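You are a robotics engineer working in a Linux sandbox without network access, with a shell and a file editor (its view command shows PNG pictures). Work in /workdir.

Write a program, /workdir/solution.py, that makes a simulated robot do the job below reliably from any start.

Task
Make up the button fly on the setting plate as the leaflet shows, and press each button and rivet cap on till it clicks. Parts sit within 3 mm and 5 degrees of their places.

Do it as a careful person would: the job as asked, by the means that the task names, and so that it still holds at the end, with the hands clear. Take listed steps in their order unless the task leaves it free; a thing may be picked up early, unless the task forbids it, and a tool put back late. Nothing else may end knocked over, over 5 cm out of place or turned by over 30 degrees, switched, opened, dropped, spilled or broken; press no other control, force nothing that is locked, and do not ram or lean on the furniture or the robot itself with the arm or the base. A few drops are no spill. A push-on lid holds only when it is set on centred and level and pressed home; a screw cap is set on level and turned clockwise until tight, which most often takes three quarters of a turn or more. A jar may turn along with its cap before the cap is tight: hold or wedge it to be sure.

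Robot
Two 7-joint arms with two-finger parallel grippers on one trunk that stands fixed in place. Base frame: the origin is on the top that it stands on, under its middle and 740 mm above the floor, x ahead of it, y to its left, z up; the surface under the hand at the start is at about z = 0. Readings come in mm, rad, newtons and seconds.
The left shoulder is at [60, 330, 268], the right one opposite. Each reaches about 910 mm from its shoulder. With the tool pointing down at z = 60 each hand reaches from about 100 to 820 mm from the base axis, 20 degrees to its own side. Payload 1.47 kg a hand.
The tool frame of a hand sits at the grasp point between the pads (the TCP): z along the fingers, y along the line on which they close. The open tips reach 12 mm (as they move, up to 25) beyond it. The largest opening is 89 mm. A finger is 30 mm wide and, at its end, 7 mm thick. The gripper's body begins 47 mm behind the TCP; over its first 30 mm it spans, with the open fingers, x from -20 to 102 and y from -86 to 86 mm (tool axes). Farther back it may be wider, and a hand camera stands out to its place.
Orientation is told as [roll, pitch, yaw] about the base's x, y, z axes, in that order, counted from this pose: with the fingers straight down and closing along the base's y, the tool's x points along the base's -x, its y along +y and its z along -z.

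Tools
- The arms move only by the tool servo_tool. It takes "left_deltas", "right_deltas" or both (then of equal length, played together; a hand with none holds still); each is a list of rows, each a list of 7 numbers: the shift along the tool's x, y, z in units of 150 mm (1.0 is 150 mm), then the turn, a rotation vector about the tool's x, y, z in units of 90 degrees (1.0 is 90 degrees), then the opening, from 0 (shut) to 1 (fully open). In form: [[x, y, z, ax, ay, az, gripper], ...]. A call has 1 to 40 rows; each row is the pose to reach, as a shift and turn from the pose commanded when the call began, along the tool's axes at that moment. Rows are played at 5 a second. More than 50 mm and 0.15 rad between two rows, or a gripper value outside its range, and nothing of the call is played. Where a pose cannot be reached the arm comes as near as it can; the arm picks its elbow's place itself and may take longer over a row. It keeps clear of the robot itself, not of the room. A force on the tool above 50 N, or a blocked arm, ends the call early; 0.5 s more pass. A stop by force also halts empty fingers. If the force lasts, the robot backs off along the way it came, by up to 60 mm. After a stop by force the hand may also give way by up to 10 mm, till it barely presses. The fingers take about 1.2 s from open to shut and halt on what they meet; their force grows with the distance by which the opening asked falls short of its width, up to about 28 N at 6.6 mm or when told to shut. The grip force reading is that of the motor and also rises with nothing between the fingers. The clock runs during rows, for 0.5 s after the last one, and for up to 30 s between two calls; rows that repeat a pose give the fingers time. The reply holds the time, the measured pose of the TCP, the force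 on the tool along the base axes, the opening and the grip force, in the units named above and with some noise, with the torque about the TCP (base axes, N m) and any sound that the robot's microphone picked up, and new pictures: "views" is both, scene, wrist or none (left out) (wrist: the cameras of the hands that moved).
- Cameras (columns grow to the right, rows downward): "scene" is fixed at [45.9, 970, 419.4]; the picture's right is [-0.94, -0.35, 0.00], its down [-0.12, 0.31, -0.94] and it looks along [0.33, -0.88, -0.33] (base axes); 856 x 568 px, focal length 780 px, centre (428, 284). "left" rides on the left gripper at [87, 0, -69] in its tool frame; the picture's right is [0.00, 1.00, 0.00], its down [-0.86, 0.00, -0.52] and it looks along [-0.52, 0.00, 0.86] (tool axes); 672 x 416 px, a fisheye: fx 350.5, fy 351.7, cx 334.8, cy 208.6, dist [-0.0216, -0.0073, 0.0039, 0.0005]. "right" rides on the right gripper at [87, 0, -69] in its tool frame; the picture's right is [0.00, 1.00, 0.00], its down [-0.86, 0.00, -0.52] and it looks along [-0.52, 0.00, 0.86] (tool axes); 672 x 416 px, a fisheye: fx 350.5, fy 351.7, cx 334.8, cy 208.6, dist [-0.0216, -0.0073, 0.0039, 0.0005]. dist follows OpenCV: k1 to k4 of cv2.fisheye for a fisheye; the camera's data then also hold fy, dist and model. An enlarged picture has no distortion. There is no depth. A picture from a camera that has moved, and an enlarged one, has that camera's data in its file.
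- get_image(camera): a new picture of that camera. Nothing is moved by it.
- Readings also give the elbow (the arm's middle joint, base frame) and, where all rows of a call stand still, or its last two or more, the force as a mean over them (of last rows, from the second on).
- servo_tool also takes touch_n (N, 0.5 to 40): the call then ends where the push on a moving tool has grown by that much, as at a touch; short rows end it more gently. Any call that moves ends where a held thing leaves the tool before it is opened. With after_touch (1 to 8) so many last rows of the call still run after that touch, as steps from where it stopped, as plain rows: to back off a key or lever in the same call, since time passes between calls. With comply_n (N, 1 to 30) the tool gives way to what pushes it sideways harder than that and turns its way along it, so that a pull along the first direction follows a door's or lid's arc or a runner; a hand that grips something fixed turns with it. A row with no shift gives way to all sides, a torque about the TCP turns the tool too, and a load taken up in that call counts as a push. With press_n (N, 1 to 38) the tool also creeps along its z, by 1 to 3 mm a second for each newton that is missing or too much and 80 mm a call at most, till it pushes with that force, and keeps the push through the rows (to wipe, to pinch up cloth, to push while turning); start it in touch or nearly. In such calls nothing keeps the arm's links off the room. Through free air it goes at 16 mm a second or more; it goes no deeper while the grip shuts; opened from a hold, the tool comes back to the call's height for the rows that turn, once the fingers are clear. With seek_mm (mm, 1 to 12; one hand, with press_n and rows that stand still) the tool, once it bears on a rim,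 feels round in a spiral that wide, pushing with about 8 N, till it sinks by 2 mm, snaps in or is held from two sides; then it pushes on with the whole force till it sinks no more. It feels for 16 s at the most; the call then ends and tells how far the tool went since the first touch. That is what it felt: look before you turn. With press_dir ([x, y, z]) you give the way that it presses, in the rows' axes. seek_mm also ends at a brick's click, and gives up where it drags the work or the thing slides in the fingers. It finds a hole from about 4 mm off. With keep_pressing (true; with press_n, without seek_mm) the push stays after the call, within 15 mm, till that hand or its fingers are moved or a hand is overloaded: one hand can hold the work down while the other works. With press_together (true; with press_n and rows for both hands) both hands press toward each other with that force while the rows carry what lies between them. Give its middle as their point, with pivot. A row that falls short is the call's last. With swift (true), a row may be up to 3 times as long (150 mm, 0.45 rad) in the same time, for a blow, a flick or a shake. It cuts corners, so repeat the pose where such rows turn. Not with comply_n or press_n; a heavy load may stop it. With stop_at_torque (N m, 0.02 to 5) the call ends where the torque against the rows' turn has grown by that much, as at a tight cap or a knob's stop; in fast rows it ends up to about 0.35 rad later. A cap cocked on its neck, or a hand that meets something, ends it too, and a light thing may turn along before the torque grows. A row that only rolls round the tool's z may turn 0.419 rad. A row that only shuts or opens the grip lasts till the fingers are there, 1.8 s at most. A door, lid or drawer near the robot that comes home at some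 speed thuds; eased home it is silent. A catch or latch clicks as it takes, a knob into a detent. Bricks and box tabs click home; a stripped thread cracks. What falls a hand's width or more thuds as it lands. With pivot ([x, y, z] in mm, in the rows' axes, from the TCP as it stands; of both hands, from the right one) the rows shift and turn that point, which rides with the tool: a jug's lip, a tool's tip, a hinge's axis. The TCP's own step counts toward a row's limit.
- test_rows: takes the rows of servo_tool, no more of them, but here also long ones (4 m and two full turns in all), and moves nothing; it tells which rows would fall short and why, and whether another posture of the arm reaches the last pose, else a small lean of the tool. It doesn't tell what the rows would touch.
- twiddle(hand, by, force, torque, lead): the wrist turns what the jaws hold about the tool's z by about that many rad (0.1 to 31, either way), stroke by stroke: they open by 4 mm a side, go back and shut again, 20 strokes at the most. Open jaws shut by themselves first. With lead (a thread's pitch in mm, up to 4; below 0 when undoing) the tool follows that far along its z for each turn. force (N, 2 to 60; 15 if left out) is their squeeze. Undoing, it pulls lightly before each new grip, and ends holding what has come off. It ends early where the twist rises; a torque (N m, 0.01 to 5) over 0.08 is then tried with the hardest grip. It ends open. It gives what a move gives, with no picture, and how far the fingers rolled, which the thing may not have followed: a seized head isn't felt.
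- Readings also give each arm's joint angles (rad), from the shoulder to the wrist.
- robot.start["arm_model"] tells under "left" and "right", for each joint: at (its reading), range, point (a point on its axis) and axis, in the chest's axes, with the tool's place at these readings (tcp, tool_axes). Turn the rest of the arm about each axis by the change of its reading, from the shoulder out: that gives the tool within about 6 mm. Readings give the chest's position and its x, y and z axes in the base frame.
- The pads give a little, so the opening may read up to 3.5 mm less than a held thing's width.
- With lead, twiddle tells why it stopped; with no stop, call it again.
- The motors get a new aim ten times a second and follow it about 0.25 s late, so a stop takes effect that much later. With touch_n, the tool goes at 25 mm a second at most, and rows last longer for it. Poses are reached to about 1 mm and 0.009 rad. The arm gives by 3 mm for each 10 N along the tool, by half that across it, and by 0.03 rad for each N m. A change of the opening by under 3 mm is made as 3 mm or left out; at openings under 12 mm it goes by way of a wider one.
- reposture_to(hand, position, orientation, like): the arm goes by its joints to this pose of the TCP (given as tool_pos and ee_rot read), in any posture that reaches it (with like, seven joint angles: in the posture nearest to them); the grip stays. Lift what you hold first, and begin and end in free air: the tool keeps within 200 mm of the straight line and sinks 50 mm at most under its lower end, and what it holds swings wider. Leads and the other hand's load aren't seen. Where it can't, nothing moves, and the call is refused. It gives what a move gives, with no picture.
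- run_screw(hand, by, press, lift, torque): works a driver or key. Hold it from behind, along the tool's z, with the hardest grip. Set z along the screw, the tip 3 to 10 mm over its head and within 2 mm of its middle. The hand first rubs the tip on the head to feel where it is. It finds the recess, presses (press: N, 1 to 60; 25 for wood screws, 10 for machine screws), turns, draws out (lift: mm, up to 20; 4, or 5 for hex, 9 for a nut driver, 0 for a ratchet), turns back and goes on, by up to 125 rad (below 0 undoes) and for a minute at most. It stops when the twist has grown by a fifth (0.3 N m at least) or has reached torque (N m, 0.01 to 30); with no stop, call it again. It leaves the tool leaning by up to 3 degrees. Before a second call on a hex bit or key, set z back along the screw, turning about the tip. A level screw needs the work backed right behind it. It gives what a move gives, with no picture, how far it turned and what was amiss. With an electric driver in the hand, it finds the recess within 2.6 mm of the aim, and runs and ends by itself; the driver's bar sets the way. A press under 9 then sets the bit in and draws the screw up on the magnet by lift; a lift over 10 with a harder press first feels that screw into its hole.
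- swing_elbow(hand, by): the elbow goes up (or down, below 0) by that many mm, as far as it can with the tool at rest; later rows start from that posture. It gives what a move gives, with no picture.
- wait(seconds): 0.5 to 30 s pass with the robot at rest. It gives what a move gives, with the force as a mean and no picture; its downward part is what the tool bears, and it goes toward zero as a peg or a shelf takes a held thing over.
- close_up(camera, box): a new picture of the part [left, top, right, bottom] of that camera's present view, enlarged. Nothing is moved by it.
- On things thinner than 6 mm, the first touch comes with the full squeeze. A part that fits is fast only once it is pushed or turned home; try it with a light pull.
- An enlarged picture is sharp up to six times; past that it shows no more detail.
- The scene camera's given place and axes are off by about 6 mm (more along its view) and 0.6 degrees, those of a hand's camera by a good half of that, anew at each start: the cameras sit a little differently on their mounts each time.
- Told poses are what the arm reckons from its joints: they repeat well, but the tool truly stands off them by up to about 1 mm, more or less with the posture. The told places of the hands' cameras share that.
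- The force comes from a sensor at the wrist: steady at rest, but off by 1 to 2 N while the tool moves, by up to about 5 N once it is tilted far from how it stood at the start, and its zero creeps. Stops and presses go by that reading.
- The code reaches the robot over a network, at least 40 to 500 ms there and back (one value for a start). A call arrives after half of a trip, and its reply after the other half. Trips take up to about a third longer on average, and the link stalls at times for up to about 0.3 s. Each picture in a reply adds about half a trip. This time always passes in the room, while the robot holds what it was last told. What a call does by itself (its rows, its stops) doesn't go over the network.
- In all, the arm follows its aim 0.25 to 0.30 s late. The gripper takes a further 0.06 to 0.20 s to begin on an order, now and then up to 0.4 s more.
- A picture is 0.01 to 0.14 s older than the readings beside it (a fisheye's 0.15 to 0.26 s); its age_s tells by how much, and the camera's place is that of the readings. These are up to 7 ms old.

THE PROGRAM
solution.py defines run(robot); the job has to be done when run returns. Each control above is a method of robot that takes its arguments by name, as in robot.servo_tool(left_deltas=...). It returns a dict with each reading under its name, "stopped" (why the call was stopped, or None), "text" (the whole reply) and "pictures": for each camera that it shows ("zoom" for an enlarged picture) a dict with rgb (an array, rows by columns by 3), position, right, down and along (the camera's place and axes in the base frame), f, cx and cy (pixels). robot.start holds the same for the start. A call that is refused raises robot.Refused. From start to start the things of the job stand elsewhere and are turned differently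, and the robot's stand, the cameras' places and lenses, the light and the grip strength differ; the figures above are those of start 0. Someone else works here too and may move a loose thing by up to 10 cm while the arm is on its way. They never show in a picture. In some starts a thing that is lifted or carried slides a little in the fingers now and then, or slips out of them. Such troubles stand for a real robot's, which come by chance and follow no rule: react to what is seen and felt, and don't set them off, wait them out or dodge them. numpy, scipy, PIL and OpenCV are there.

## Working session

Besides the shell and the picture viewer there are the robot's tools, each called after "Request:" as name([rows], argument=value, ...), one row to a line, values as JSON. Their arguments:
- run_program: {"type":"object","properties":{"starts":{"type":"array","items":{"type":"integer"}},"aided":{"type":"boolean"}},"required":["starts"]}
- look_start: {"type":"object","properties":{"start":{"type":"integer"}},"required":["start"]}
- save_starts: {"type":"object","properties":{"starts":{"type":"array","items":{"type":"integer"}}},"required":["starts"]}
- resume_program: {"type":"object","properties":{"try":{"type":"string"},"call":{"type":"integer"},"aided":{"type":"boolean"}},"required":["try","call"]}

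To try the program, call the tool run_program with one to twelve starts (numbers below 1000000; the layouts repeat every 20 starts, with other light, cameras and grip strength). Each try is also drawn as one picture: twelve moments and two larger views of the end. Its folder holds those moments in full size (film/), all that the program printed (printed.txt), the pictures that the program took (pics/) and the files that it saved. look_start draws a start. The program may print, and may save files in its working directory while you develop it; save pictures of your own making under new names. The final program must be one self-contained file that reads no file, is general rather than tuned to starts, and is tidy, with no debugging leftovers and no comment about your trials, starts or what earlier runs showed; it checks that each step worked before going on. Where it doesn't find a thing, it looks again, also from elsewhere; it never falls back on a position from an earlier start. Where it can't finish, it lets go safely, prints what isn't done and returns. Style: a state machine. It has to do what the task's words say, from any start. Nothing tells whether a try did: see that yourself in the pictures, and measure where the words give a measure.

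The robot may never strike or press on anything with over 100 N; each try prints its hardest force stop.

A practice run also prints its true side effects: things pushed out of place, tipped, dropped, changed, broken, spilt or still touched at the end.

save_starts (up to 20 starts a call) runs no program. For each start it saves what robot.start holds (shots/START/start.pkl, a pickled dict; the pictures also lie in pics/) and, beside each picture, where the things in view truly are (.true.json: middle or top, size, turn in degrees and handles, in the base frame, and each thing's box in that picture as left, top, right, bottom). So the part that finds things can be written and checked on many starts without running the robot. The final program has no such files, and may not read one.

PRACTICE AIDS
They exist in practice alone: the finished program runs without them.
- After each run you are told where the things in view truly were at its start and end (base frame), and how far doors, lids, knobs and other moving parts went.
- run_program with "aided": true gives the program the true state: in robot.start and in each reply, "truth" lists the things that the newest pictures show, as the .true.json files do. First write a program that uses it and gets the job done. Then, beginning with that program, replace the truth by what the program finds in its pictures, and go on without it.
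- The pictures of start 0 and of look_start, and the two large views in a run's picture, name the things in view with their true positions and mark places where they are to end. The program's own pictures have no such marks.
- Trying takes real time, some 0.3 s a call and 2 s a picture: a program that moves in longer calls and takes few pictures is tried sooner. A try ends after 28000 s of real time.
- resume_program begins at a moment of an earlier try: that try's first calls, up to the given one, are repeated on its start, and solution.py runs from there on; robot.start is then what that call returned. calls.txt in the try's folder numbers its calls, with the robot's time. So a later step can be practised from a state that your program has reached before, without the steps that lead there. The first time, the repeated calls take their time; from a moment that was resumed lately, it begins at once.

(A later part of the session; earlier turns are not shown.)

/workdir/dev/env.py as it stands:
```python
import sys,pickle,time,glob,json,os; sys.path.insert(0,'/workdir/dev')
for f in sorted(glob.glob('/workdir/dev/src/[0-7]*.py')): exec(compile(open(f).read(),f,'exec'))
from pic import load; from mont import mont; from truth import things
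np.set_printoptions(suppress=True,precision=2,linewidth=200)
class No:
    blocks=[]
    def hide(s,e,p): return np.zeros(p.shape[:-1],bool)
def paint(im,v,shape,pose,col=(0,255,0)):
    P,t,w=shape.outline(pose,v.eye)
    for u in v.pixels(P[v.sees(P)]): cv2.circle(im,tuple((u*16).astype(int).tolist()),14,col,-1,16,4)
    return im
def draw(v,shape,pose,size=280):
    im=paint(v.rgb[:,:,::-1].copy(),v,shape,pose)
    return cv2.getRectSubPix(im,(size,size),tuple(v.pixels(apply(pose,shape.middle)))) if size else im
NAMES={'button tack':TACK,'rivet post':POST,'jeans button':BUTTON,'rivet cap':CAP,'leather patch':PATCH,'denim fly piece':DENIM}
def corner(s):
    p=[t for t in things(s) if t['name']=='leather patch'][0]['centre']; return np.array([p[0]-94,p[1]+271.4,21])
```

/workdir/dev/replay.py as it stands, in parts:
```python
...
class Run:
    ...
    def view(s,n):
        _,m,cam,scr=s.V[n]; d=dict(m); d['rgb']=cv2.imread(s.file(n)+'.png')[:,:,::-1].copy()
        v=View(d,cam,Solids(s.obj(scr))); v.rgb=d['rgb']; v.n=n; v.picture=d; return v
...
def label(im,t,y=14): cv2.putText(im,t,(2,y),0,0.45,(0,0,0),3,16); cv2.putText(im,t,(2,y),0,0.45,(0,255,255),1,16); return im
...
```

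Request:
run_program(starts=[45,48,56,51,55,60,38,24,32,37,54,47], aided=true)

```text
start 45: the program ran to its end; ended at 326 s after 308 calls; force stops 0; side effects: none; picture: runs/013_start45/film.png
truly, at the start (base frame, mm): button tack middle [195.0, -55.0, 15.0], turned -90.0 degrees; button tack middle [207.0, -90.0, 15.0], turned -90.0 degrees; button tack middle [363.0, -189.0, 15.0], turned 151.0 degrees; button tack middle [143.0, -134.0, 6.0], turned -34.0 degrees; rivet post middle [305.0, -105.0, 16.0], turned 171.0 degrees; rivet post middle [361.0, -68.0, 16.0], turned 51.0 degrees; denim fly piece middle [350.0, 323.0, 25.0], turned -90.0 degrees; leather patch middle [410.0, -90.0, 23.0], turned 0.0 degrees; jeans button middle [260.0, -50.0, 14.0], turned -90.0 degrees; jeans button middle [246.0, -243.0, 5.0], turned -111.0 degrees; jeans button middle [331.0, -144.0, 14.0], turned 144.0 degrees; jeans button middle [400.0, -135.0, 14.0], turned -108.0 degrees; jeans button middle [322.0, -221.0, 14.0], turned 149.0 degrees; rivet cap middle [411.0, -221.0, 13.0], turned -85.0 degrees; rivet cap middle [422.0, -172.0, 13.0], turned -128.0 degrees; button fly leaflet middle [580.0, 70.0, 133.0], turned -89.0 degrees
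truly, at the end (base frame, mm): button tack middle [195.0, -55.0, 15.0], turned -90.0 degrees; button tack middle [207.0, -90.0, 15.0], turned -90.0 degrees; button tack middle [363.0, -189.0, 15.0], turned 151.0 degrees; button tack middle [143.0, -134.0, 6.0], turned -34.0 degrees; rivet post middle [305.0, -105.0, 16.0], turned 171.0 degrees; rivet post middle [361.0, -68.0, 16.0], turned 51.0 degrees; denim fly piece middle [350.0, 323.0, 25.0], turned -90.0 degrees; leather patch middle [410.0, -90.0, 23.0], turned 0.0 degrees; jeans button middle [260.0, -50.0, 14.0], turned -90.0 degrees; jeans button middle [246.0, -243.0, 5.0], turned -111.0 degrees; jeans button middle [331.0, -144.0, 14.0], turned 144.0 degrees; jeans button middle [400.0, -135.0, 14.0], turned -108.0 degrees; jeans button middle [322.0, -221.0, 14.0], turned 149.0 degrees; rivet cap middle [411.0, -221.0, 13.0], turned -85.0 degrees; rivet cap middle [422.0, -172.0, 13.0], turned -128.0 degrees; small blue jeans middle [349.0, 634.0, 30.0], its own corners (two of the hem, then the upper outer ends) [[342.0, 645.0, 2.0], [266.0, 637.0, 6.0], [246.0, 580.0, 16.0], [343.0, 693.0, 61.0]], the middle of its top edge [352.0, 621.0, 37.0], 22% lying open
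survey: the setting plate is not to be seen
survey: the setting plate is not to be seen
survey: the setting plate is not to be seen
survey: the setting plate is not to be seen
survey: the setting plate is not to be seen
survey: the setting plate is not to be seen
survey: the setting plate is not to be seen
survey: the setting plate is not to be seen
survey: the setting plate is not to be seen
survey: the setting plate is not to be seen
survey: the setting plate is not to be seen
survey: the setting plate is not to be seen
survey: the setting plate is not to be seen
survey: the setting plate is not to be seen
Not fitted: 5 x tack, 2 x rivet post, 1 x denim, 1 x leather patch, 5 x button, 2 x rivet cap
clock 326 real 436 views 84

start 48: the program ran to its end; ended at 343 s after 308 calls; force stops 0; side effects: none; picture: runs/013_start48/film.png
truly, at the start (base frame, mm): button tack middle [195.0, -105.0, 15.0], turned -90.0 degrees; button tack middle [207.0, -140.0, 15.0], turned -90.0 degrees; button tack middle [364.0, -202.0, 15.0], turned -90.0 degrees; button tack middle [218.0, -316.0, 6.0], turned -98.0 degrees; rivet post middle [421.0, -65.0, 16.0], turned 108.0 degrees; rivet post middle [454.0, -149.0, 16.0], turned 25.0 degrees; denim fly piece middle [349.0, 273.0, 25.0], turned -90.0 degrees; leather patch middle [410.0, -140.0, 23.0], turned 0.0 degrees; jeans button middle [260.0, -100.0, 14.0], turned -90.0 degrees; jeans button middle [301.0, -139.0, 14.0], turned -131.0 degrees; jeans button middle [149.0, -132.0, 5.0], turned -53.0 degrees; jeans button middle [439.0, -224.0, 14.0], turned -111.0 degrees; jeans button middle [300.0, -84.0, 14.0], turned 36.0 degrees; rivet cap middle [166.0, -72.0, 13.0], turned -82.0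 degrees; rivet cap middle [357.0, -292.0, 4.0], turned 112.0 degrees; button fly leaflet middle [587.0, 84.0, 133.0], turned -91.0 degrees
truly, at the end (base frame, mm): button tack middle [195.0, -105.0, 15.0], turned -90.0 degrees; button tack middle [207.0, -140.0, 15.0], turned -90.0 degrees; button tack middle [364.0, -202.0, 15.0], turned -90.0 degrees; button tack middle [218.0, -316.0, 6.0], turned -98.0 degrees; rivet post middle [421.0, -65.0, 16.0], turned 108.0 degrees; rivet post middle [454.0, -149.0, 16.0], turned 25.0 degrees; denim fly piece middle [349.0, 273.0, 25.0], turned -90.0 degrees; leather patch middle [410.0, -140.0, 23.0], turned 0.0 degrees; jeans button middle [260.0, -100.0, 14.0], turned -90.0 degrees; jeans button middle [301.0, -139.0, 14.0], turned -131.0 degrees; jeans button middle [149.0, -132.0, 5.0], turned -53.0 degrees; jeans button middle [439.0, -224.0, 14.0], turned -111.0 degrees; jeans button middle [300.0, -84.0, 14.0], turned 36.0 degrees; rivet cap middle [166.0, -72.0, 13.0], turned -82.0 degrees; rivet cap middle [357.0, -292.0, 4.0], turned 112.0 degrees; small blue jeans middle [349.0, 584.0, 30.0], its own corners (two of the hem, then the upper outer ends) [[342.0, 595.0, 2.0], [265.0, 587.0, 6.0], [246.0, 530.0, 16.0], [343.0, 643.0, 61.0]], the middle of its top edge [352.0, 572.0, 37.0], 22% lying open
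survey: the setting plate is not to be seen
survey: the setting plate is not to be seen
survey: the setting plate is not to be seen
survey: the setting plate is not to be seen
survey: the setting plate is not to be seen
survey: the setting plate is not to be seen
survey: the setting plate is not to be seen
survey: the setting plate is not to be seen
survey: the setting plate is not to be seen
survey: the setting plate is not to be seen
survey: the setting plate is not to be seen
survey: the setting plate is not to be seen
survey: the setting plate is not to be seen
survey: the setting plate is not to be seen
Not fitted: 5 x tack, 2 x rivet post, 1 x denim, 1 x leather patch, 5 x button, 2 x rivet cap
clock 343 real 446 views 84

start 56: the program ran to its end; ended at 912 s after 480 calls; force stops 0; side effects: none; picture: runs/013_start56/film.png
truly, at the start (base frame, mm): button tack middle [245.0, -55.0, 15.0], turned -90.0 degrees; button tack middle [257.0, -90.0, 15.0], turned -90.0 degrees; button tack middle [353.0, -67.0, 15.0], turned -98.0 degrees; button tack middle [290.0, -272.0, 6.0], turned 83.0 degrees; button tack middle [178.0, -328.0, 6.0], turned 50.0 degrees; rivet post middle [411.0, -90.0, 16.0], turned 96.0 degrees; denim fly piece middle [399.0, 323.0, 25.0], turned -90.0 degrees; leather patch middle [460.0, -90.0, 23.0], turned 0.0 degrees; jeans button middle [310.0, -50.0, 14.0], turned -90.0 degrees; jeans button middle [368.0, -186.0, 14.0], turned -70.0 degrees; jeans button middle [359.0, -132.0, 14.0], turned 171.0 degrees; jeans button middle [488.0, -129.0, 14.0], turned -61.0 degrees; jeans button middle [472.0, -183.0, 14.0], turned 7.0 degrees; rivet cap middle [398.0, -234.0, 6.0], turned 0.0 degrees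; rivet cap middle [423.0, -154.0, 13.0], turned -132.0 degrees; steel setting plate middle [325.0, 105.0, 15.0], turned -90.0 degrees
truly, at the end (base frame, mm): button tack middle [365.0, 66.0, 25.0], turned -59.0 degrees; button tack middle [365.0, 142.0, 25.0], turned -53.0 degrees; button tack middle [365.0, 180.0, 25.0], turned -165.0 degrees; button tack middle [365.0, 28.0, 25.0], turned 30.0 degrees; rivet post middle [320.0, 180.0, 26.0], turned 165.0 degrees; rivet post middle [278.0, 180.0, 26.0], turned -30.0 degrees; denim fly piece middle [319.0, 103.0, 23.0], turned -90.0 degrees; leather patch middle [300.0, 180.0, 26.0], turned 91.0 degrees; jeans button middle [365.0, 180.0, 30.0], turned -91.0 degrees; jeans button middle [365.0, 104.0, 30.0], turned -20.0 degrees; jeans button middle [365.0, 142.0, 30.0], turned -129.0 degrees; jeans button middle [365.0, 66.0, 30.0], turned -52.0 degrees; jeans button middle [365.0, 28.0, 30.0], turned 7.0 degrees; rivet cap middle [278.0, 180.0, 32.0], turned 48.0 degrees; rivet cap middle [320.0, 180.0, 33.0], turned -93.0 degrees; small blue jeans middle [399.0, 634.0, 30.0], its own corners (two of the hem, then the upper outer ends) [[392.0, 645.0, 2.0], [315.0, 637.0, 6.0], [296.0, 580.0, 16.0], [393.0, 693.0, 61.0]], the middle of its top edge [402.0, 622.0, 37.0], 22% lying open
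search: there is no way to a viewpoint
search: there is no way to a viewpoint
search: there is no way to a viewpoint
search: there is no way to a viewpoint
search: there is no way to a viewpoint
search: there is no way to a viewpoint
The button fly is made up.
clock 912 real 1371 views 122

start 51: the program ran to its end; ended at 991 s after 555 calls; force stops 0; side effects: none; picture: runs/013_start51/film.png
truly, at the start (base frame, mm): button tack middle [245.0, -55.0, 15.0], turned -90.0 degrees; button tack middle [257.0, -90.0, 15.0], turned -90.0 degrees; button tack middle [333.0, -135.0, 15.0], turned -32.0 degrees; button tack middle [270.0, -312.0, 6.0], turned -154.0 degrees; button tack middle [273.0, -345.0, 6.0], turned 67.0 degrees; rivet post middle [419.0, 204.0, 16.0], turned -62.0 degrees; rivet post middle [450.0, 111.0, 16.0], turned -28.0 degrees; denim fly piece middle [400.0, 323.0, 25.0], turned -90.0 degrees; leather patch middle [460.0, -90.0, 23.0], turned 0.0 degrees; jeans button middle [310.0, -50.0, 14.0], turned -90.0 degrees; jeans button middle [433.0, -170.0, 14.0], turned 150.0 degrees; jeans button middle [491.0, -214.0, 14.0], turned 45.0 degrees; jeans button middle [395.0, -212.0, 14.0], turned 106.0 degrees; jeans button middle [517.0, -130.0, 7.0], turned 132.0 degrees; rivet cap middle [519.0, -170.0, 6.0], turned -87.0 degrees; rivet cap middle [437.0, -242.0, 4.0], turned 85.0 degrees
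truly, at the end (base frame, mm): button tack middle [365.0, 142.0, 25.0], turned -131.0 degrees; button tack middle [365.0, 181.0, 25.0], turned -59.0 degrees; button tack middle [364.0, 28.0, 25.0], turned 14.0 degrees; rivet post middle [278.0, 181.0, 26.0], turned -92.0 degrees; denim fly piece middle [319.0, 103.0, 23.0], turned -90.0 degrees; leather patch middle [299.0, 180.0, 26.0], turned 90.0 degrees; jeans button middle [365.0, 181.0, 30.0], turned -91.0 degrees; jeans button middle [365.0, 142.0, 30.0], turned 120.0 degrees; jeans button middle [365.0, 66.0, 30.0], turned 45.0 degrees; jeans button middle [365.0, 105.0, 30.0], turned 61.0 degrees; jeans button middle [364.0, 28.0, 30.0], turned 88.0 degrees; rivet cap middle [278.0, 181.0, 32.0], turned 167.0 degrees; rivet cap middle [320.0, 180.0, 32.0], turned 141.0 degrees; small blue jeans middle [399.0, 634.0, 30.0], its own corners (two of the hem, then the upper outer ends) [[392.0, 645.0, 2.0], [316.0, 637.0, 6.0], [296.0, 580.0, 16.0], [393.0, 693.0, 61.0]], the middle of its top edge [402.0, 621.0, 37.0], 22% lying open; button fly leaflet middle [627.0, 189.0, 133.0], turned -90.0 degrees
survey: the setting plate is not to be seen
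search: there is no way to a viewpoint
search: there is no way to a viewpoint
search: there is no way to a viewpoint
search: there is no way to a viewpoint
search: there is no way to a viewpoint
search: there is no way to a viewpoint
carry: stopped (left hand): the held thing left the tool; the commanded pose is now the measured one
carry: stopped (right hand): the held thing left the tool; the commanded pose is now the measured one
set_down: stopped (right hand): the held thing left the tool; the commanded pose is now the measured one
study: the rivet cap is no longer where it was
The button fly is made up.
clock 991 real 1455 views 138

start 55: the program ran to its end; ended at 964 s after 476 calls; force stops 0; side effects: none; picture: runs/013_start55/film.png
truly, at the start (base frame, mm): button tack middle [245.0, -55.0, 15.0], turned -90.0 degrees; button tack middle [257.0, -90.0, 15.0], turned -90.0 degrees; button tack middle [224.0, 27.0, 15.0], turned -111.0 degrees; button tack middle [278.0, -238.0, 8.0], turned -25.0 degrees; button tack middle [104.0, -178.0, 6.0], turned 13.0 degrees; rivet post middle [474.0, 37.0, 16.0], turned -13.0 degrees; rivet post middle [481.0, 162.0, 16.0], turned -175.0 degrees; denim fly piece middle [399.0, 323.0, 25.0], turned -90.0 degrees; leather patch middle [460.0, -90.0, 23.0], turned 0.0 degrees; jeans button middle [310.0, -50.0, 14.0], turned -90.0 degrees; jeans button middle [216.0, -104.0, 14.0], turned -76.0 degrees; jeans button middle [502.0, -135.0, 14.0], turned -51.0 degrees; jeans button middle [400.0, -197.0, 14.0], turned 94.0 degrees; jeans button middle [315.0, -238.0, 6.0], turned -141.0 degrees; rivet cap middle [422.0, -129.0, 13.0], turned -52.0 degrees; rivet cap middle [357.0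, -215.0, 13.0], turned -161.0 degrees
truly, at the end (base frame, mm): button tack middle [365.0, 142.0, 25.0], turned -81.0 degrees; button tack middle [365.0, 180.0, 25.0], turned -71.0 degrees; button tack middle [364.0, 104.0, 25.0], turned -68.0 degrees; button tack middle [365.0, 67.0, 25.0], turned 96.0 degrees; rivet post middle [320.0, 180.0, 26.0], turned 35.0 degrees; rivet post middle [278.0, 181.0, 26.0], turned -148.0 degrees; denim fly piece middle [320.0, 103.0, 23.0], turned -90.0 degrees; leather patch middle [300.0, 180.0, 26.0], turned 90.0 degrees; jeans button middle [365.0, 180.0, 30.0], turned -120.0 degrees; jeans button middle [365.0, 67.0, 30.0], turned 34.0 degrees; jeans button middle [364.0, 104.0, 30.0], turned -100.0 degrees; jeans button middle [365.0, 142.0, 30.0], turned 64.0 degrees; jeans button middle [365.0, 28.0, 30.0], turned 172.0 degrees; rivet cap middle [320.0, 180.0, 32.0], turned 7.0 degrees; rivet cap middle [278.0, 181.0, 32.0], turned 168.0 degrees; small blue jeans middle [399.0, 634.0, 30.0], its own corners (two of the hem, then the upper outer ends) [[392.0, 645.0, 2.0], [315.0, 637.0, 6.0], [296.0, 580.0, 16.0], [393.0, 693.0, 61.0]], the middle of its top edge [402.0, 622.0, 37.0], 22% lying open
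search: there is no way to a viewpoint
search: there is no way to a viewpoint
search: there is no way to a viewpoint
search: there is no way to a viewpoint
search: there is no way to a viewpoint
search: there is no way to a viewpoint
The button fly is made up.
clock 964 real 1468 views 111

start 60: the program ran to its end; ended at 398 s after 308 calls; force stops 0; side effects: none; picture: runs/013_start60/film.png
truly, at the start (base frame, mm): button tack middle [195.0, -5.0, 15.0], turned -90.0 degrees; button tack middle [207.0, -40.0, 15.0], turned -90.0 degrees; button tack middle [175.0, 51.0, 15.0], turned 143.0 degrees; button tack middle [160.0, -254.0, 6.0], turned -168.0 degrees; button tack middle [119.0, -88.0, 6.0], turned -116.0 degrees; rivet post middle [442.0, 215.0, 16.0], turned -3.0 degrees; rivet post middle [410.0, 66.0, 16.0], turned 9.0 degrees; denim fly piece middle [349.0, 373.0, 25.0], turned -90.0 degrees; leather patch middle [410.0, -40.0, 23.0], turned 0.0 degrees; jeans button middle [260.0, 0.0, 14.0], turned -90.0 degrees; jeans button middle [296.0, -165.0, 14.0], turned -21.0 degrees; jeans button middle [286.0, -44.0, 14.0], turned -25.0 degrees; jeans button middle [368.0, -146.0, 14.0], turned -168.0 degrees; jeans button middle [334.0, -89.0, 14.0], turned -128.0 degrees; rivet cap middle [172.0, 108.0, 13.0], turned 134.0 degrees; rivet cap middle [174.0, -35.0, 13.0], turned 4.0 degrees
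truly, at the end (base frame, mm): button tack middle [195.0, -5.0, 15.0], turned -90.0 degrees; button tack middle [207.0, -40.0, 15.0], turned -90.0 degrees; button tack middle [175.0, 51.0, 15.0], turned 143.0 degrees; button tack middle [160.0, -254.0, 6.0], turned -168.0 degrees; button tack middle [119.0, -88.0, 6.0], turned -116.0 degrees; rivet post middle [442.0, 215.0, 16.0], turned -3.0 degrees; rivet post middle [410.0, 66.0, 16.0], turned 9.0 degrees; denim fly piece middle [349.0, 373.0, 25.0], turned -90.0 degrees; leather patch middle [410.0, -40.0, 23.0], turned 0.0 degrees; jeans button middle [260.0, 0.0, 14.0], turned -90.0 degrees; jeans button middle [296.0, -165.0, 14.0], turned -21.0 degrees; jeans button middle [286.0, -44.0, 14.0], turned -25.0 degrees; jeans button middle [368.0, -146.0, 14.0], turned -168.0 degrees; jeans button middle [334.0, -89.0, 14.0], turned -128.0 degrees; rivet cap middle [172.0, 108.0, 13.0], turned 134.0 degrees; rivet cap middle [174.0, -35.0, 13.0], turned 4.0 degrees
survey: the setting plate is not to be seen
survey: the setting plate is not to be seen
survey: the setting plate is not to be seen
survey: the setting plate is not to be seen
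survey: the setting plate is not to be seen
survey: the setting plate is not to be seen
survey: the setting plate is not to be seen
survey: the setting plate is not to be seen
survey: the setting plate is not to be seen
survey: the setting plate is not to be seen
survey: the setting plate is not to be seen
survey: the setting plate is not to be seen
survey: the setting plate is not to be seen
survey: the setting plate is not to be seen
Not fitted: 5 x tack, 2 x rivet post, 1 x denim, 1 x leather patch, 5 x button, 2 x rivet cap
clock 398 real 477 views 84

start 38: the program ran to its end; ended at 838 s after 475 calls; force stops 0; side effects: none; picture: runs/013_start38/film.png
truly, at the start (base frame, mm): button tack middle [245.0, -55.0, 15.0], turned -90.0 degrees; button tack middle [257.0, -90.0, 15.0], turned -90.0 degrees; button tack middle [413.0, -189.0, 15.0], turned 171.0 degrees; button tack middle [219.0, -141.0, 15.0], turned -18.0 degrees; button tack middle [193.0, -298.0, 6.0], turned -119.0 degrees; rivet post middle [443.0, 197.0, 16.0], turned -2.0 degrees; rivet post middle [458.0, 102.0, 16.0], turned -44.0 degrees; denim fly piece middle [399.0, 323.0, 25.0], turned -90.0 degrees; leather patch middle [460.0, -90.0, 23.0], turned 0.0 degrees; jeans button middle [310.0, -50.0, 14.0], turned -90.0 degrees; jeans button middle [355.0, -58.0, 14.0], turned 73.0 degrees; jeans button middle [297.0, -241.0, 5.0], turned 128.0 degrees; jeans button middle [198.0, -73.0, 5.0], turned 88.0 degrees; jeans button middle [260.0, -131.0, 14.0], turned 104.0 degrees; rivet cap middle [494.0, -161.0, 13.0], turned -121.0 degrees; rivet cap middle [514.0, -115.0, 6.0], turned 91.0 degrees
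truly, at the end (base frame, mm): button tack middle [365.0, 143.0, 25.0], turned -129.0 degrees; button tack middle [365.0, 105.0, 25.0], turned -127.0 degrees; button tack middle [364.0, 181.0, 25.0], turned -179.0 degrees; button tack middle [366.0, 29.0, 25.0], turned -12.0 degrees; rivet post middle [278.0, 180.0, 26.0], turned -32.0 degrees; rivet post middle [319.0, 180.0, 26.0], turned -44.0 degrees; denim fly piece middle [319.0, 103.0, 23.0], turned -90.0 degrees; leather patch middle [299.0, 180.0, 26.0], turned 90.0 degrees; jeans button middle [364.0, 181.0, 30.0], turned -121.0 degrees; jeans button middle [365.0, 143.0, 30.0], turned 104.0 degrees; jeans button middle [365.0, 67.0, 30.0], turned 88.0 degrees; jeans button middle [366.0, 29.0, 30.0], turned 120.0 degrees; jeans button middle [365.0, 105.0, 30.0], turned 153.0 degrees; rivet cap middle [319.0, 180.0, 32.0], turned -75.0 degrees; rivet cap middle [278.0, 180.0, 32.0], turned 60.0 degrees; small blue jeans middle [399.0, 634.0, 30.0], its own corners (two of the hem, then the upper outer ends) [[392.0, 645.0, 2.0], [315.0, 637.0, 6.0], [296.0, 580.0, 16.0], [393.0, 693.0, 61.0]], the middle of its top edge [402.0, 622.0, 37.0], 22% lying open
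search: there is no way to a viewpoint
search: there is no way to a viewpoint
search: there is no way to a viewpoint
search: there is no way to a viewpoint
lower: the tack stops 4.0 mm above its seat
The button fly is made up.
clock 838 real 1264 views 104

start 24: the program ran to its end; ended at 882 s after 465 calls; force stops 0; side effects: none; picture: runs/013_start24/film.png
truly, at the start (base frame, mm): button tack middle [245.0, -55.0, 15.0], turned -90.0 degrees; button tack middle [257.0, -90.0, 15.0], turned -90.0 degrees; button tack middle [414.0, -194.0, 15.0], turned 19.0 degrees; button tack middle [199.0, -278.0, 6.0], turned -12.0 degrees; button tack middle [270.0, -270.0, 6.0], turned -53.0 degrees; rivet post middle [421.0, 32.0, 16.0], turned 151.0 degrees; rivet post middle [431.0, 69.0, 16.0], turned 11.0 degrees; denim fly piece middle [400.0, 323.0, 25.0], turned -90.0 degrees; leather patch middle [460.0, -90.0, 23.0], turned 0.0 degrees; jeans button middle [310.0, -50.0, 14.0], turned -90.0 degrees; jeans button middle [215.0, 51.0, 14.0], turned -22.0 degrees; jeans button middle [476.0, -191.0, 14.0], turned 101.0 degrees; jeans button middle [352.0, -241.0, 5.0], turned 89.0 degrees; jeans button middle [326.0, -161.0, 14.0], turned -124.0 degrees; rivet cap middle [206.0, 17.0, 6.0], turned 90.0 degrees; rivet cap middle [382.0, -134.0, 13.0], turned -158.0 degrees
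truly, at the end (base frame, mm): button tack middle [366.0, 142.0, 25.0], turned -80.0 degrees; button tack middle [366.0, 181.0, 25.0], turned -80.0 degrees; button tack middle [366.0, 28.0, 25.0], turned -11.0 degrees; button tack middle [366.0, 104.0, 25.0], turned 0.0 degrees; button tack middle [365.0, 66.0, 25.0], turned -35.0 degrees; rivet post middle [279.0, 181.0, 26.0], turned 123.0 degrees; rivet post middle [321.0, 180.0, 26.0], turned -11.0 degrees; denim fly piece middle [320.0, 103.0, 23.0], turned -90.0 degrees; leather patch middle [300.0, 181.0, 26.0], turned 90.0 degrees; jeans button middle [366.0, 142.0, 30.0], turned -50.0 degrees; jeans button middle [366.0, 181.0, 30.0], turned -2.0 degrees; jeans button middle [366.0, 28.0, 30.0], turned 120.0 degrees; jeans button middle [365.0, 66.0, 30.0], turned 49.0 degrees; jeans button middle [366.0, 104.0, 30.0], turned -75.0 degrees; rivet cap middle [279.0, 181.0, 32.0], turned 56.0 degrees; rivet cap middle [321.0, 180.0, 32.0], turned -148.0 degrees
search: there is no way to a viewpoint
search: there is no way to a viewpoint
search: there is no way to a viewpoint
search: there is no way to a viewpoint
search: there is no way to a viewpoint
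search: there is no way to a viewpoint
The button fly is made up.
clock 882 real 1393 views 101

start 32: the program ran to its end; ended at 327 s after 308 calls; force stops 0; side effects: none; picture: runs/013_start32/film.png
truly, at the start (base frame, mm): button tack middle [195.0, -5.0, 15.0], turned -90.0 degrees; button tack middle [207.0, -40.0, 15.0], turned -90.0 degrees; button tack middle [283.0, -33.0, 15.0], turned 57.0 degrees; button tack middle [137.0, -161.0, 6.0], turned 19.0 degrees; button tack middle [223.0, -261.0, 6.0], turned -157.0 degrees; rivet post middle [429.0, 36.0, 16.0], turned -24.0 degrees; rivet post middle [392.0, 200.0, 16.0], turned 62.0 degrees; denim fly piece middle [349.0, 373.0, 25.0], turned -90.0 degrees; leather patch middle [410.0, -40.0, 23.0], turned 0.0 degrees; jeans button middle [260.0, 0.0, 14.0], turned -90.0 degrees; jeans button middle [309.0, -164.0, 14.0], turned -12.0 degrees; jeans button middle [346.0, -149.0, 14.0], turned 121.0 degrees; jeans button middle [447.0, -156.0, 14.0], turned -37.0 degrees; jeans button middle [303.0, -119.0, 14.0], turned 50.0 degrees; rivet cap middle [437.0, -99.0, 13.0], turned -46.0 degrees; rivet cap middle [301.0, -75.0, 13.0], turned 117.0 degrees
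truly, at the end (base frame, mm): button tack middle [195.0, -5.0, 15.0], turned -90.0 degrees; button tack middle [207.0, -40.0, 15.0], turned -90.0 degrees; button tack middle [283.0, -33.0, 15.0], turned 57.0 degrees; button tack middle [137.0, -161.0, 6.0], turned 19.0 degrees; button tack middle [223.0, -261.0, 6.0], turned -157.0 degrees; rivet post middle [429.0, 36.0, 16.0], turned -24.0 degrees; rivet post middle [392.0, 200.0, 16.0], turned 62.0 degrees; denim fly piece middle [349.0, 373.0, 25.0], turned -90.0 degrees; leather patch middle [410.0, -40.0, 23.0], turned 0.0 degrees; jeans button middle [260.0, 0.0, 14.0], turned -90.0 degrees; jeans button middle [309.0, -164.0, 14.0], turned -12.0 degrees; jeans button middle [346.0, -149.0, 14.0], turned 121.0 degrees; jeans button middle [447.0, -156.0, 14.0], turned -37.0 degrees; jeans button middle [303.0, -119.0, 14.0], turned 50.0 degrees; rivet cap middle [437.0, -99.0, 13.0], turned -46.0 degrees; rivet cap middle [301.0, -75.0, 13.0], turned 117.0 degrees
survey: the setting plate is not to be seen
survey: the setting plate is not to be seen
survey: the setting plate is not to be seen
survey: the setting plate is not to be seen
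survey: the setting plate is not to be seen
survey: the setting plate is not to be seen
survey: the setting plate is not to be seen
survey: the setting plate is not to be seen
survey: the setting plate is not to be seen
survey: the setting plate is not to be seen
survey: the setting plate is not to be seen
survey: the setting plate is not to be seen
survey: the setting plate is not to be seen
survey: the setting plate is not to be seen
Not fitted: 5 x tack, 2 x rivet post, 1 x denim, 1 x leather patch, 5 x button, 2 x rivet cap
clock 328 real 441 views 84

start 37: the program ran to its end; ended at 414 s after 308 calls; force stops 0; side effects: none; picture: runs/013_start37/film.png
truly, at the start (base frame, mm): button tack middle [195.0, -5.0, 15.0], turned -90.0 degrees; button tack middle [207.0, -40.0, 15.0], turned -90.0 degrees; button tack middle [153.0, -16.0, 6.0], turned -62.0 degrees; button tack middle [150.0, -101.0, 6.0], turned 137.0 degrees; button tack middle [235.0, -120.0, 15.0], turned -70.0 degrees; rivet post middle [433.0, 61.0, 16.0], turned 167.0 degrees; rivet post middle [381.0, 69.0, 16.0], turned -55.0 degrees; denim fly piece middle [349.0, 373.0, 25.0], turned -90.0 degrees; leather patch middle [410.0, -40.0, 23.0], turned 0.0 degrees; jeans button middle [260.0, 0.0, 14.0], turned -90.0 degrees; jeans button middle [164.0, 169.0, 14.0], turned 105.0 degrees; jeans button middle [443.0, -101.0, 14.0], turned -111.0 degrees; jeans button middle [354.0, -194.0, 5.0], turned 58.0 degrees; jeans button middle [393.0, -139.0, 14.0], turned 150.0 degrees; rivet cap middle [149.0, 24.0, 4.0], turned -54.0 degrees; rivet cap middle [310.0, -105.0, 13.0], turned 31.0 degrees
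truly, at the end (base frame, mm): button tack middle [195.0, -5.0, 15.0], turned -90.0 degrees; button tack middle [207.0, -40.0, 15.0], turned -90.0 degrees; button tack middle [153.0, -16.0, 6.0], turned -62.0 degrees; button tack middle [150.0, -101.0, 6.0], turned 137.0 degrees; button tack middle [235.0, -120.0, 15.0], turned -70.0 degrees; rivet post middle [433.0, 61.0, 16.0], turned 167.0 degrees; rivet post middle [381.0, 69.0, 16.0], turned -55.0 degrees; denim fly piece middle [349.0, 373.0, 25.0], turned -90.0 degrees; leather patch middle [410.0, -40.0, 23.0], turned 0.0 degrees; jeans button middle [260.0, 0.0, 14.0], turned -90.0 degrees; jeans button middle [164.0, 169.0, 14.0], turned 105.0 degrees; jeans button middle [443.0, -101.0, 14.0], turned -111.0 degrees; jeans button middle [354.0, -194.0, 5.0], turned 58.0 degrees; jeans button middle [393.0, -139.0, 14.0], turned 150.0 degrees; rivet cap middle [149.0, 24.0, 4.0], turned -54.0 degrees; rivet cap middle [310.0, -105.0, 13.0], turned 31.0 degrees
survey: the setting plate is not to be seen
survey: the setting plate is not to be seen
survey: the setting plate is not to be seen
survey: the setting plate is not to be seen
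survey: the setting plate is not to be seen
survey: the setting plate is not to be seen
survey: the setting plate is not to be seen
survey: the setting plate is not to be seen
survey: the setting plate is not to be seen
survey: the setting plate is not to be seen
survey: the setting plate is not to be seen
survey: the setting plate is not to be seen
survey: the setting plate is not to be seen
survey: the setting plate is not to be seen
Not fitted: 5 x tack, 2 x rivet post, 1 x denim, 1 x leather patch, 5 x button, 2 x rivet cap
clock 414 real 503 views 84

start 54: the program ran to its end; ended at 328 s after 308 calls; force stops 0; side effects: none; picture: runs/013_start54/film.png
truly, at the start (base frame, mm): button tack middle [195.0, -55.0, 15.0], turned -90.0 degrees; button tack middle [207.0, -90.0, 15.0], turned -90.0 degrees; button tack middle [175.0, 100.0, 15.0], turned 146.0 degrees; button tack middle [211.0, -238.0, 6.0], turned 29.0 degrees; button tack middle [169.0, -181.0, 15.0], turned 115.0 degrees; rivet post middle [389.0, -2.0, 16.0], turned 25.0 degrees; rivet post middle [410.0, 84.0, 16.0], turned -16.0 degrees; denim fly piece middle [350.0, 323.0, 25.0], turned -90.0 degrees; leather patch middle [410.0, -90.0, 23.0], turned 0.0 degrees; jeans button middle [260.0, -50.0, 14.0], turned -90.0 degrees; jeans button middle [383.0, -238.0, 6.0], turned -52.0 degrees; jeans button middle [153.0, -42.0, 7.0], turned 72.0 degrees; jeans button middle [267.0, -129.0, 14.0], turned -54.0 degrees; jeans button middle [246.0, -242.0, 5.0], turned -177.0 degrees; rivet cap middle [333.0, -224.0, 13.0], turned 147.0 degrees; rivet cap middle [352.0, -180.0, 13.0], turned 158.0 degrees
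truly, at the end (base frame, mm): button tack middle [195.0, -55.0, 15.0], turned -90.0 degrees; button tack middle [207.0, -90.0, 15.0], turned -90.0 degrees; button tack middle [175.0, 100.0, 15.0], turned 146.0 degrees; button tack middle [211.0, -238.0, 6.0], turned 29.0 degrees; button tack middle [169.0, -181.0, 15.0], turned 115.0 degrees; rivet post middle [389.0, -2.0, 16.0], turned 25.0 degrees; rivet post middle [410.0, 84.0, 16.0], turned -16.0 degrees; denim fly piece middle [350.0, 323.0, 25.0], turned -90.0 degrees; leather patch middle [410.0, -90.0, 23.0], turned 0.0 degrees; jeans button middle [260.0, -50.0, 14.0], turned -90.0 degrees; jeans button middle [383.0, -238.0, 6.0], turned -52.0 degrees; jeans button middle [153.0, -42.0, 7.0], turned 72.0 degrees; jeans button middle [267.0, -129.0, 14.0], turned -54.0 degrees; jeans button middle [246.0, -242.0, 5.0], turned -177.0 degrees; rivet cap middle [333.0, -224.0, 13.0], turned 147.0 degrees; rivet cap middle [352.0, -180.0, 13.0], turned 158.0 degrees
survey: the setting plate is not to be seen
survey: the setting plate is not to be seen
survey: the setting plate is not to be seen
survey: the setting plate is not to be seen
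survey: the setting plate is not to be seen
survey: the setting plate is not to be seen
survey: the setting plate is not to be seen
survey: the setting plate is not to be seen
survey: the setting plate is not to be seen
survey: the setting plate is not to be seen
survey: the setting plate is not to be seen
survey: the setting plate is not to be seen
survey: the setting plate is not to be seen
survey: the setting plate is not to be seen
Not fitted: 5 x tack, 2 x rivet post, 1 x denim, 1 x leather patch, 5 x button, 2 x rivet cap
clock 328 real 441 views 84

start 47: the program ran to its end; ended at 324 s after 308 calls; force stops 0; side effects: none; picture: runs/013_start47/film.png
truly, at the start (base frame, mm): button tack middle [195.0, -5.0, 15.0], turned -90.0 degrees; button tack middle [207.0, -40.0, 15.0], turned -90.0 degrees; button tack middle [147.0, -5.0, 3.0], turned 22.0 degrees; button tack middle [109.0, -90.0, 6.0], turned 95.0 degrees; button tack middle [187.0, -194.0, 6.0], turned 134.0 degrees; rivet post middle [423.0, 193.0, 16.0], turned 45.0 degrees; rivet post middle [377.0, 61.0, 16.0], turned -154.0 degrees; denim fly piece middle [349.0, 373.0, 25.0], turned -90.0 degrees; leather patch middle [410.0, -40.0, 23.0], turned 0.0 degrees; jeans button middle [260.0, 0.0, 14.0], turned -90.0 degrees; jeans button middle [438.0, -96.0, 14.0], turned 119.0 degrees; jeans button middle [304.0, -86.0, 14.0], turned 7.0 degrees; jeans button middle [357.0, -179.0, 14.0], turned 96.0 degrees; jeans button middle [378.0, -87.0, 14.0], turned 110.0 degrees; rivet cap middle [385.0, -148.0, 13.0], turned -13.0 degrees; rivet cap middle [151.0, 63.0, 4.0], turned 27.0 degrees
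truly, at the end (base frame, mm): button tack middle [195.0, -5.0, 15.0], turned -90.0 degrees; button tack middle [207.0, -40.0, 15.0], turned -90.0 degrees; button tack middle [147.0, -5.0, 3.0], turned 22.0 degrees; button tack middle [109.0, -90.0, 6.0], turned 95.0 degrees; button tack middle [187.0, -194.0, 6.0], turned 134.0 degrees; rivet post middle [423.0, 193.0, 16.0], turned 45.0 degrees; rivet post middle [377.0, 61.0, 16.0], turned -154.0 degrees; denim fly piece middle [349.0, 373.0, 25.0], turned -90.0 degrees; leather patch middle [410.0, -40.0, 23.0], turned 0.0 degrees; jeans button middle [260.0, 0.0, 14.0], turned -90.0 degrees; jeans button middle [438.0, -96.0, 14.0], turned 119.0 degrees; jeans button middle [304.0, -86.0, 14.0], turned 7.0 degrees; jeans button middle [357.0, -179.0, 14.0], turned 96.0 degrees; jeans button middle [378.0, -87.0, 14.0], turned 110.0 degrees; rivet cap middle [385.0, -148.0, 13.0], turned -13.0 degrees; rivet cap middle [151.0, 63.0, 4.0], turned 27.0 degrees
survey: the setting plate is not to be seen
survey: the setting plate is not to be seen
survey: the setting plate is not to be seen
survey: the setting plate is not to be seen
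survey: the setting plate is not to be seen
survey: the setting plate is not to be seen
survey: the setting plate is not to be seen
survey: the setting plate is not to be seen
survey: the setting plate is not to be seen
survey: the setting plate is not to be seen
survey: the setting plate is not to be seen
survey: the setting plate is not to be seen
survey: the setting plate is not to be seen
survey: the setting plate is not to be seen
Not fitted: 5 x tack, 2 x rivet post, 1 x denim, 1 x leather patch, 5 x button, 2 x rivet cap
clock 324 real 437 views 84
```

```bash
cd /workdir/dev; python - <<'E'
exec(open('/workdir/dev/replay.py').read())
T=[]
for d,ns in (('013_start45',(1,2,3,4,5,6)),('012_start25',(1,)),('013_start56',(1,))):
    r=Run(d)
    for n in ns:
        v=r.view(n); print(d,n,v.eye.round(),v.camera[:3,2]); T.append(label(cv2.resize(v.rgb[:,:,::-1],(448,277)),'%s v%d'%(d,n)))
cv2.imwrite('m1.png',np.vstack([np.hstack(T[:4]),np.hstack(T[4:])]))
E
grep -E "REFUSED" ../runs/013_start56/log.txt | cut -c1-260 | head -5; grep -c REFUSED ../runs/013_*/log.txt
```

```text
013_start45 1 [616.   1. 383.] [-0.69  0.19 -0.69]
013_start45 2 [586.  47. 382.] [-0.62  0.36 -0.7 ]
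013_start45 3 [626. -40. 382.] [-0.72  0.   -0.69]
013_start45 4 [558.  80. 296.] [-0.72  0.   -0.7 ]
013_start45 5 [550. 138. 297.] [-0.69  0.19 -0.7 ]
013_start45 6 [ 629. -123.  400.] [-0.69  0.19 -0.7 ]
012_start25 1 [405.  80. 482.] [-0.29  0.   -0.96]
013_start56 1 [616.   1. 383.] [-0.69  0.18 -0.7 ]
../runs/013_start24/log.txt:0
../runs/013_start32/log.txt:0
../runs/013_start37/log.txt:0
../runs/013_start38/log.txt:0
../runs/013_start45/log.txt:0
../runs/013_start47/log.txt:0
../runs/013_start48/log.txt:0
../runs/013_start51/log.txt:0
../runs/013_start54/log.txt:0
../runs/013_start55/log.txt:0
../runs/013_start56/log.txt:0
../runs/013_start60/log.txt:0
```

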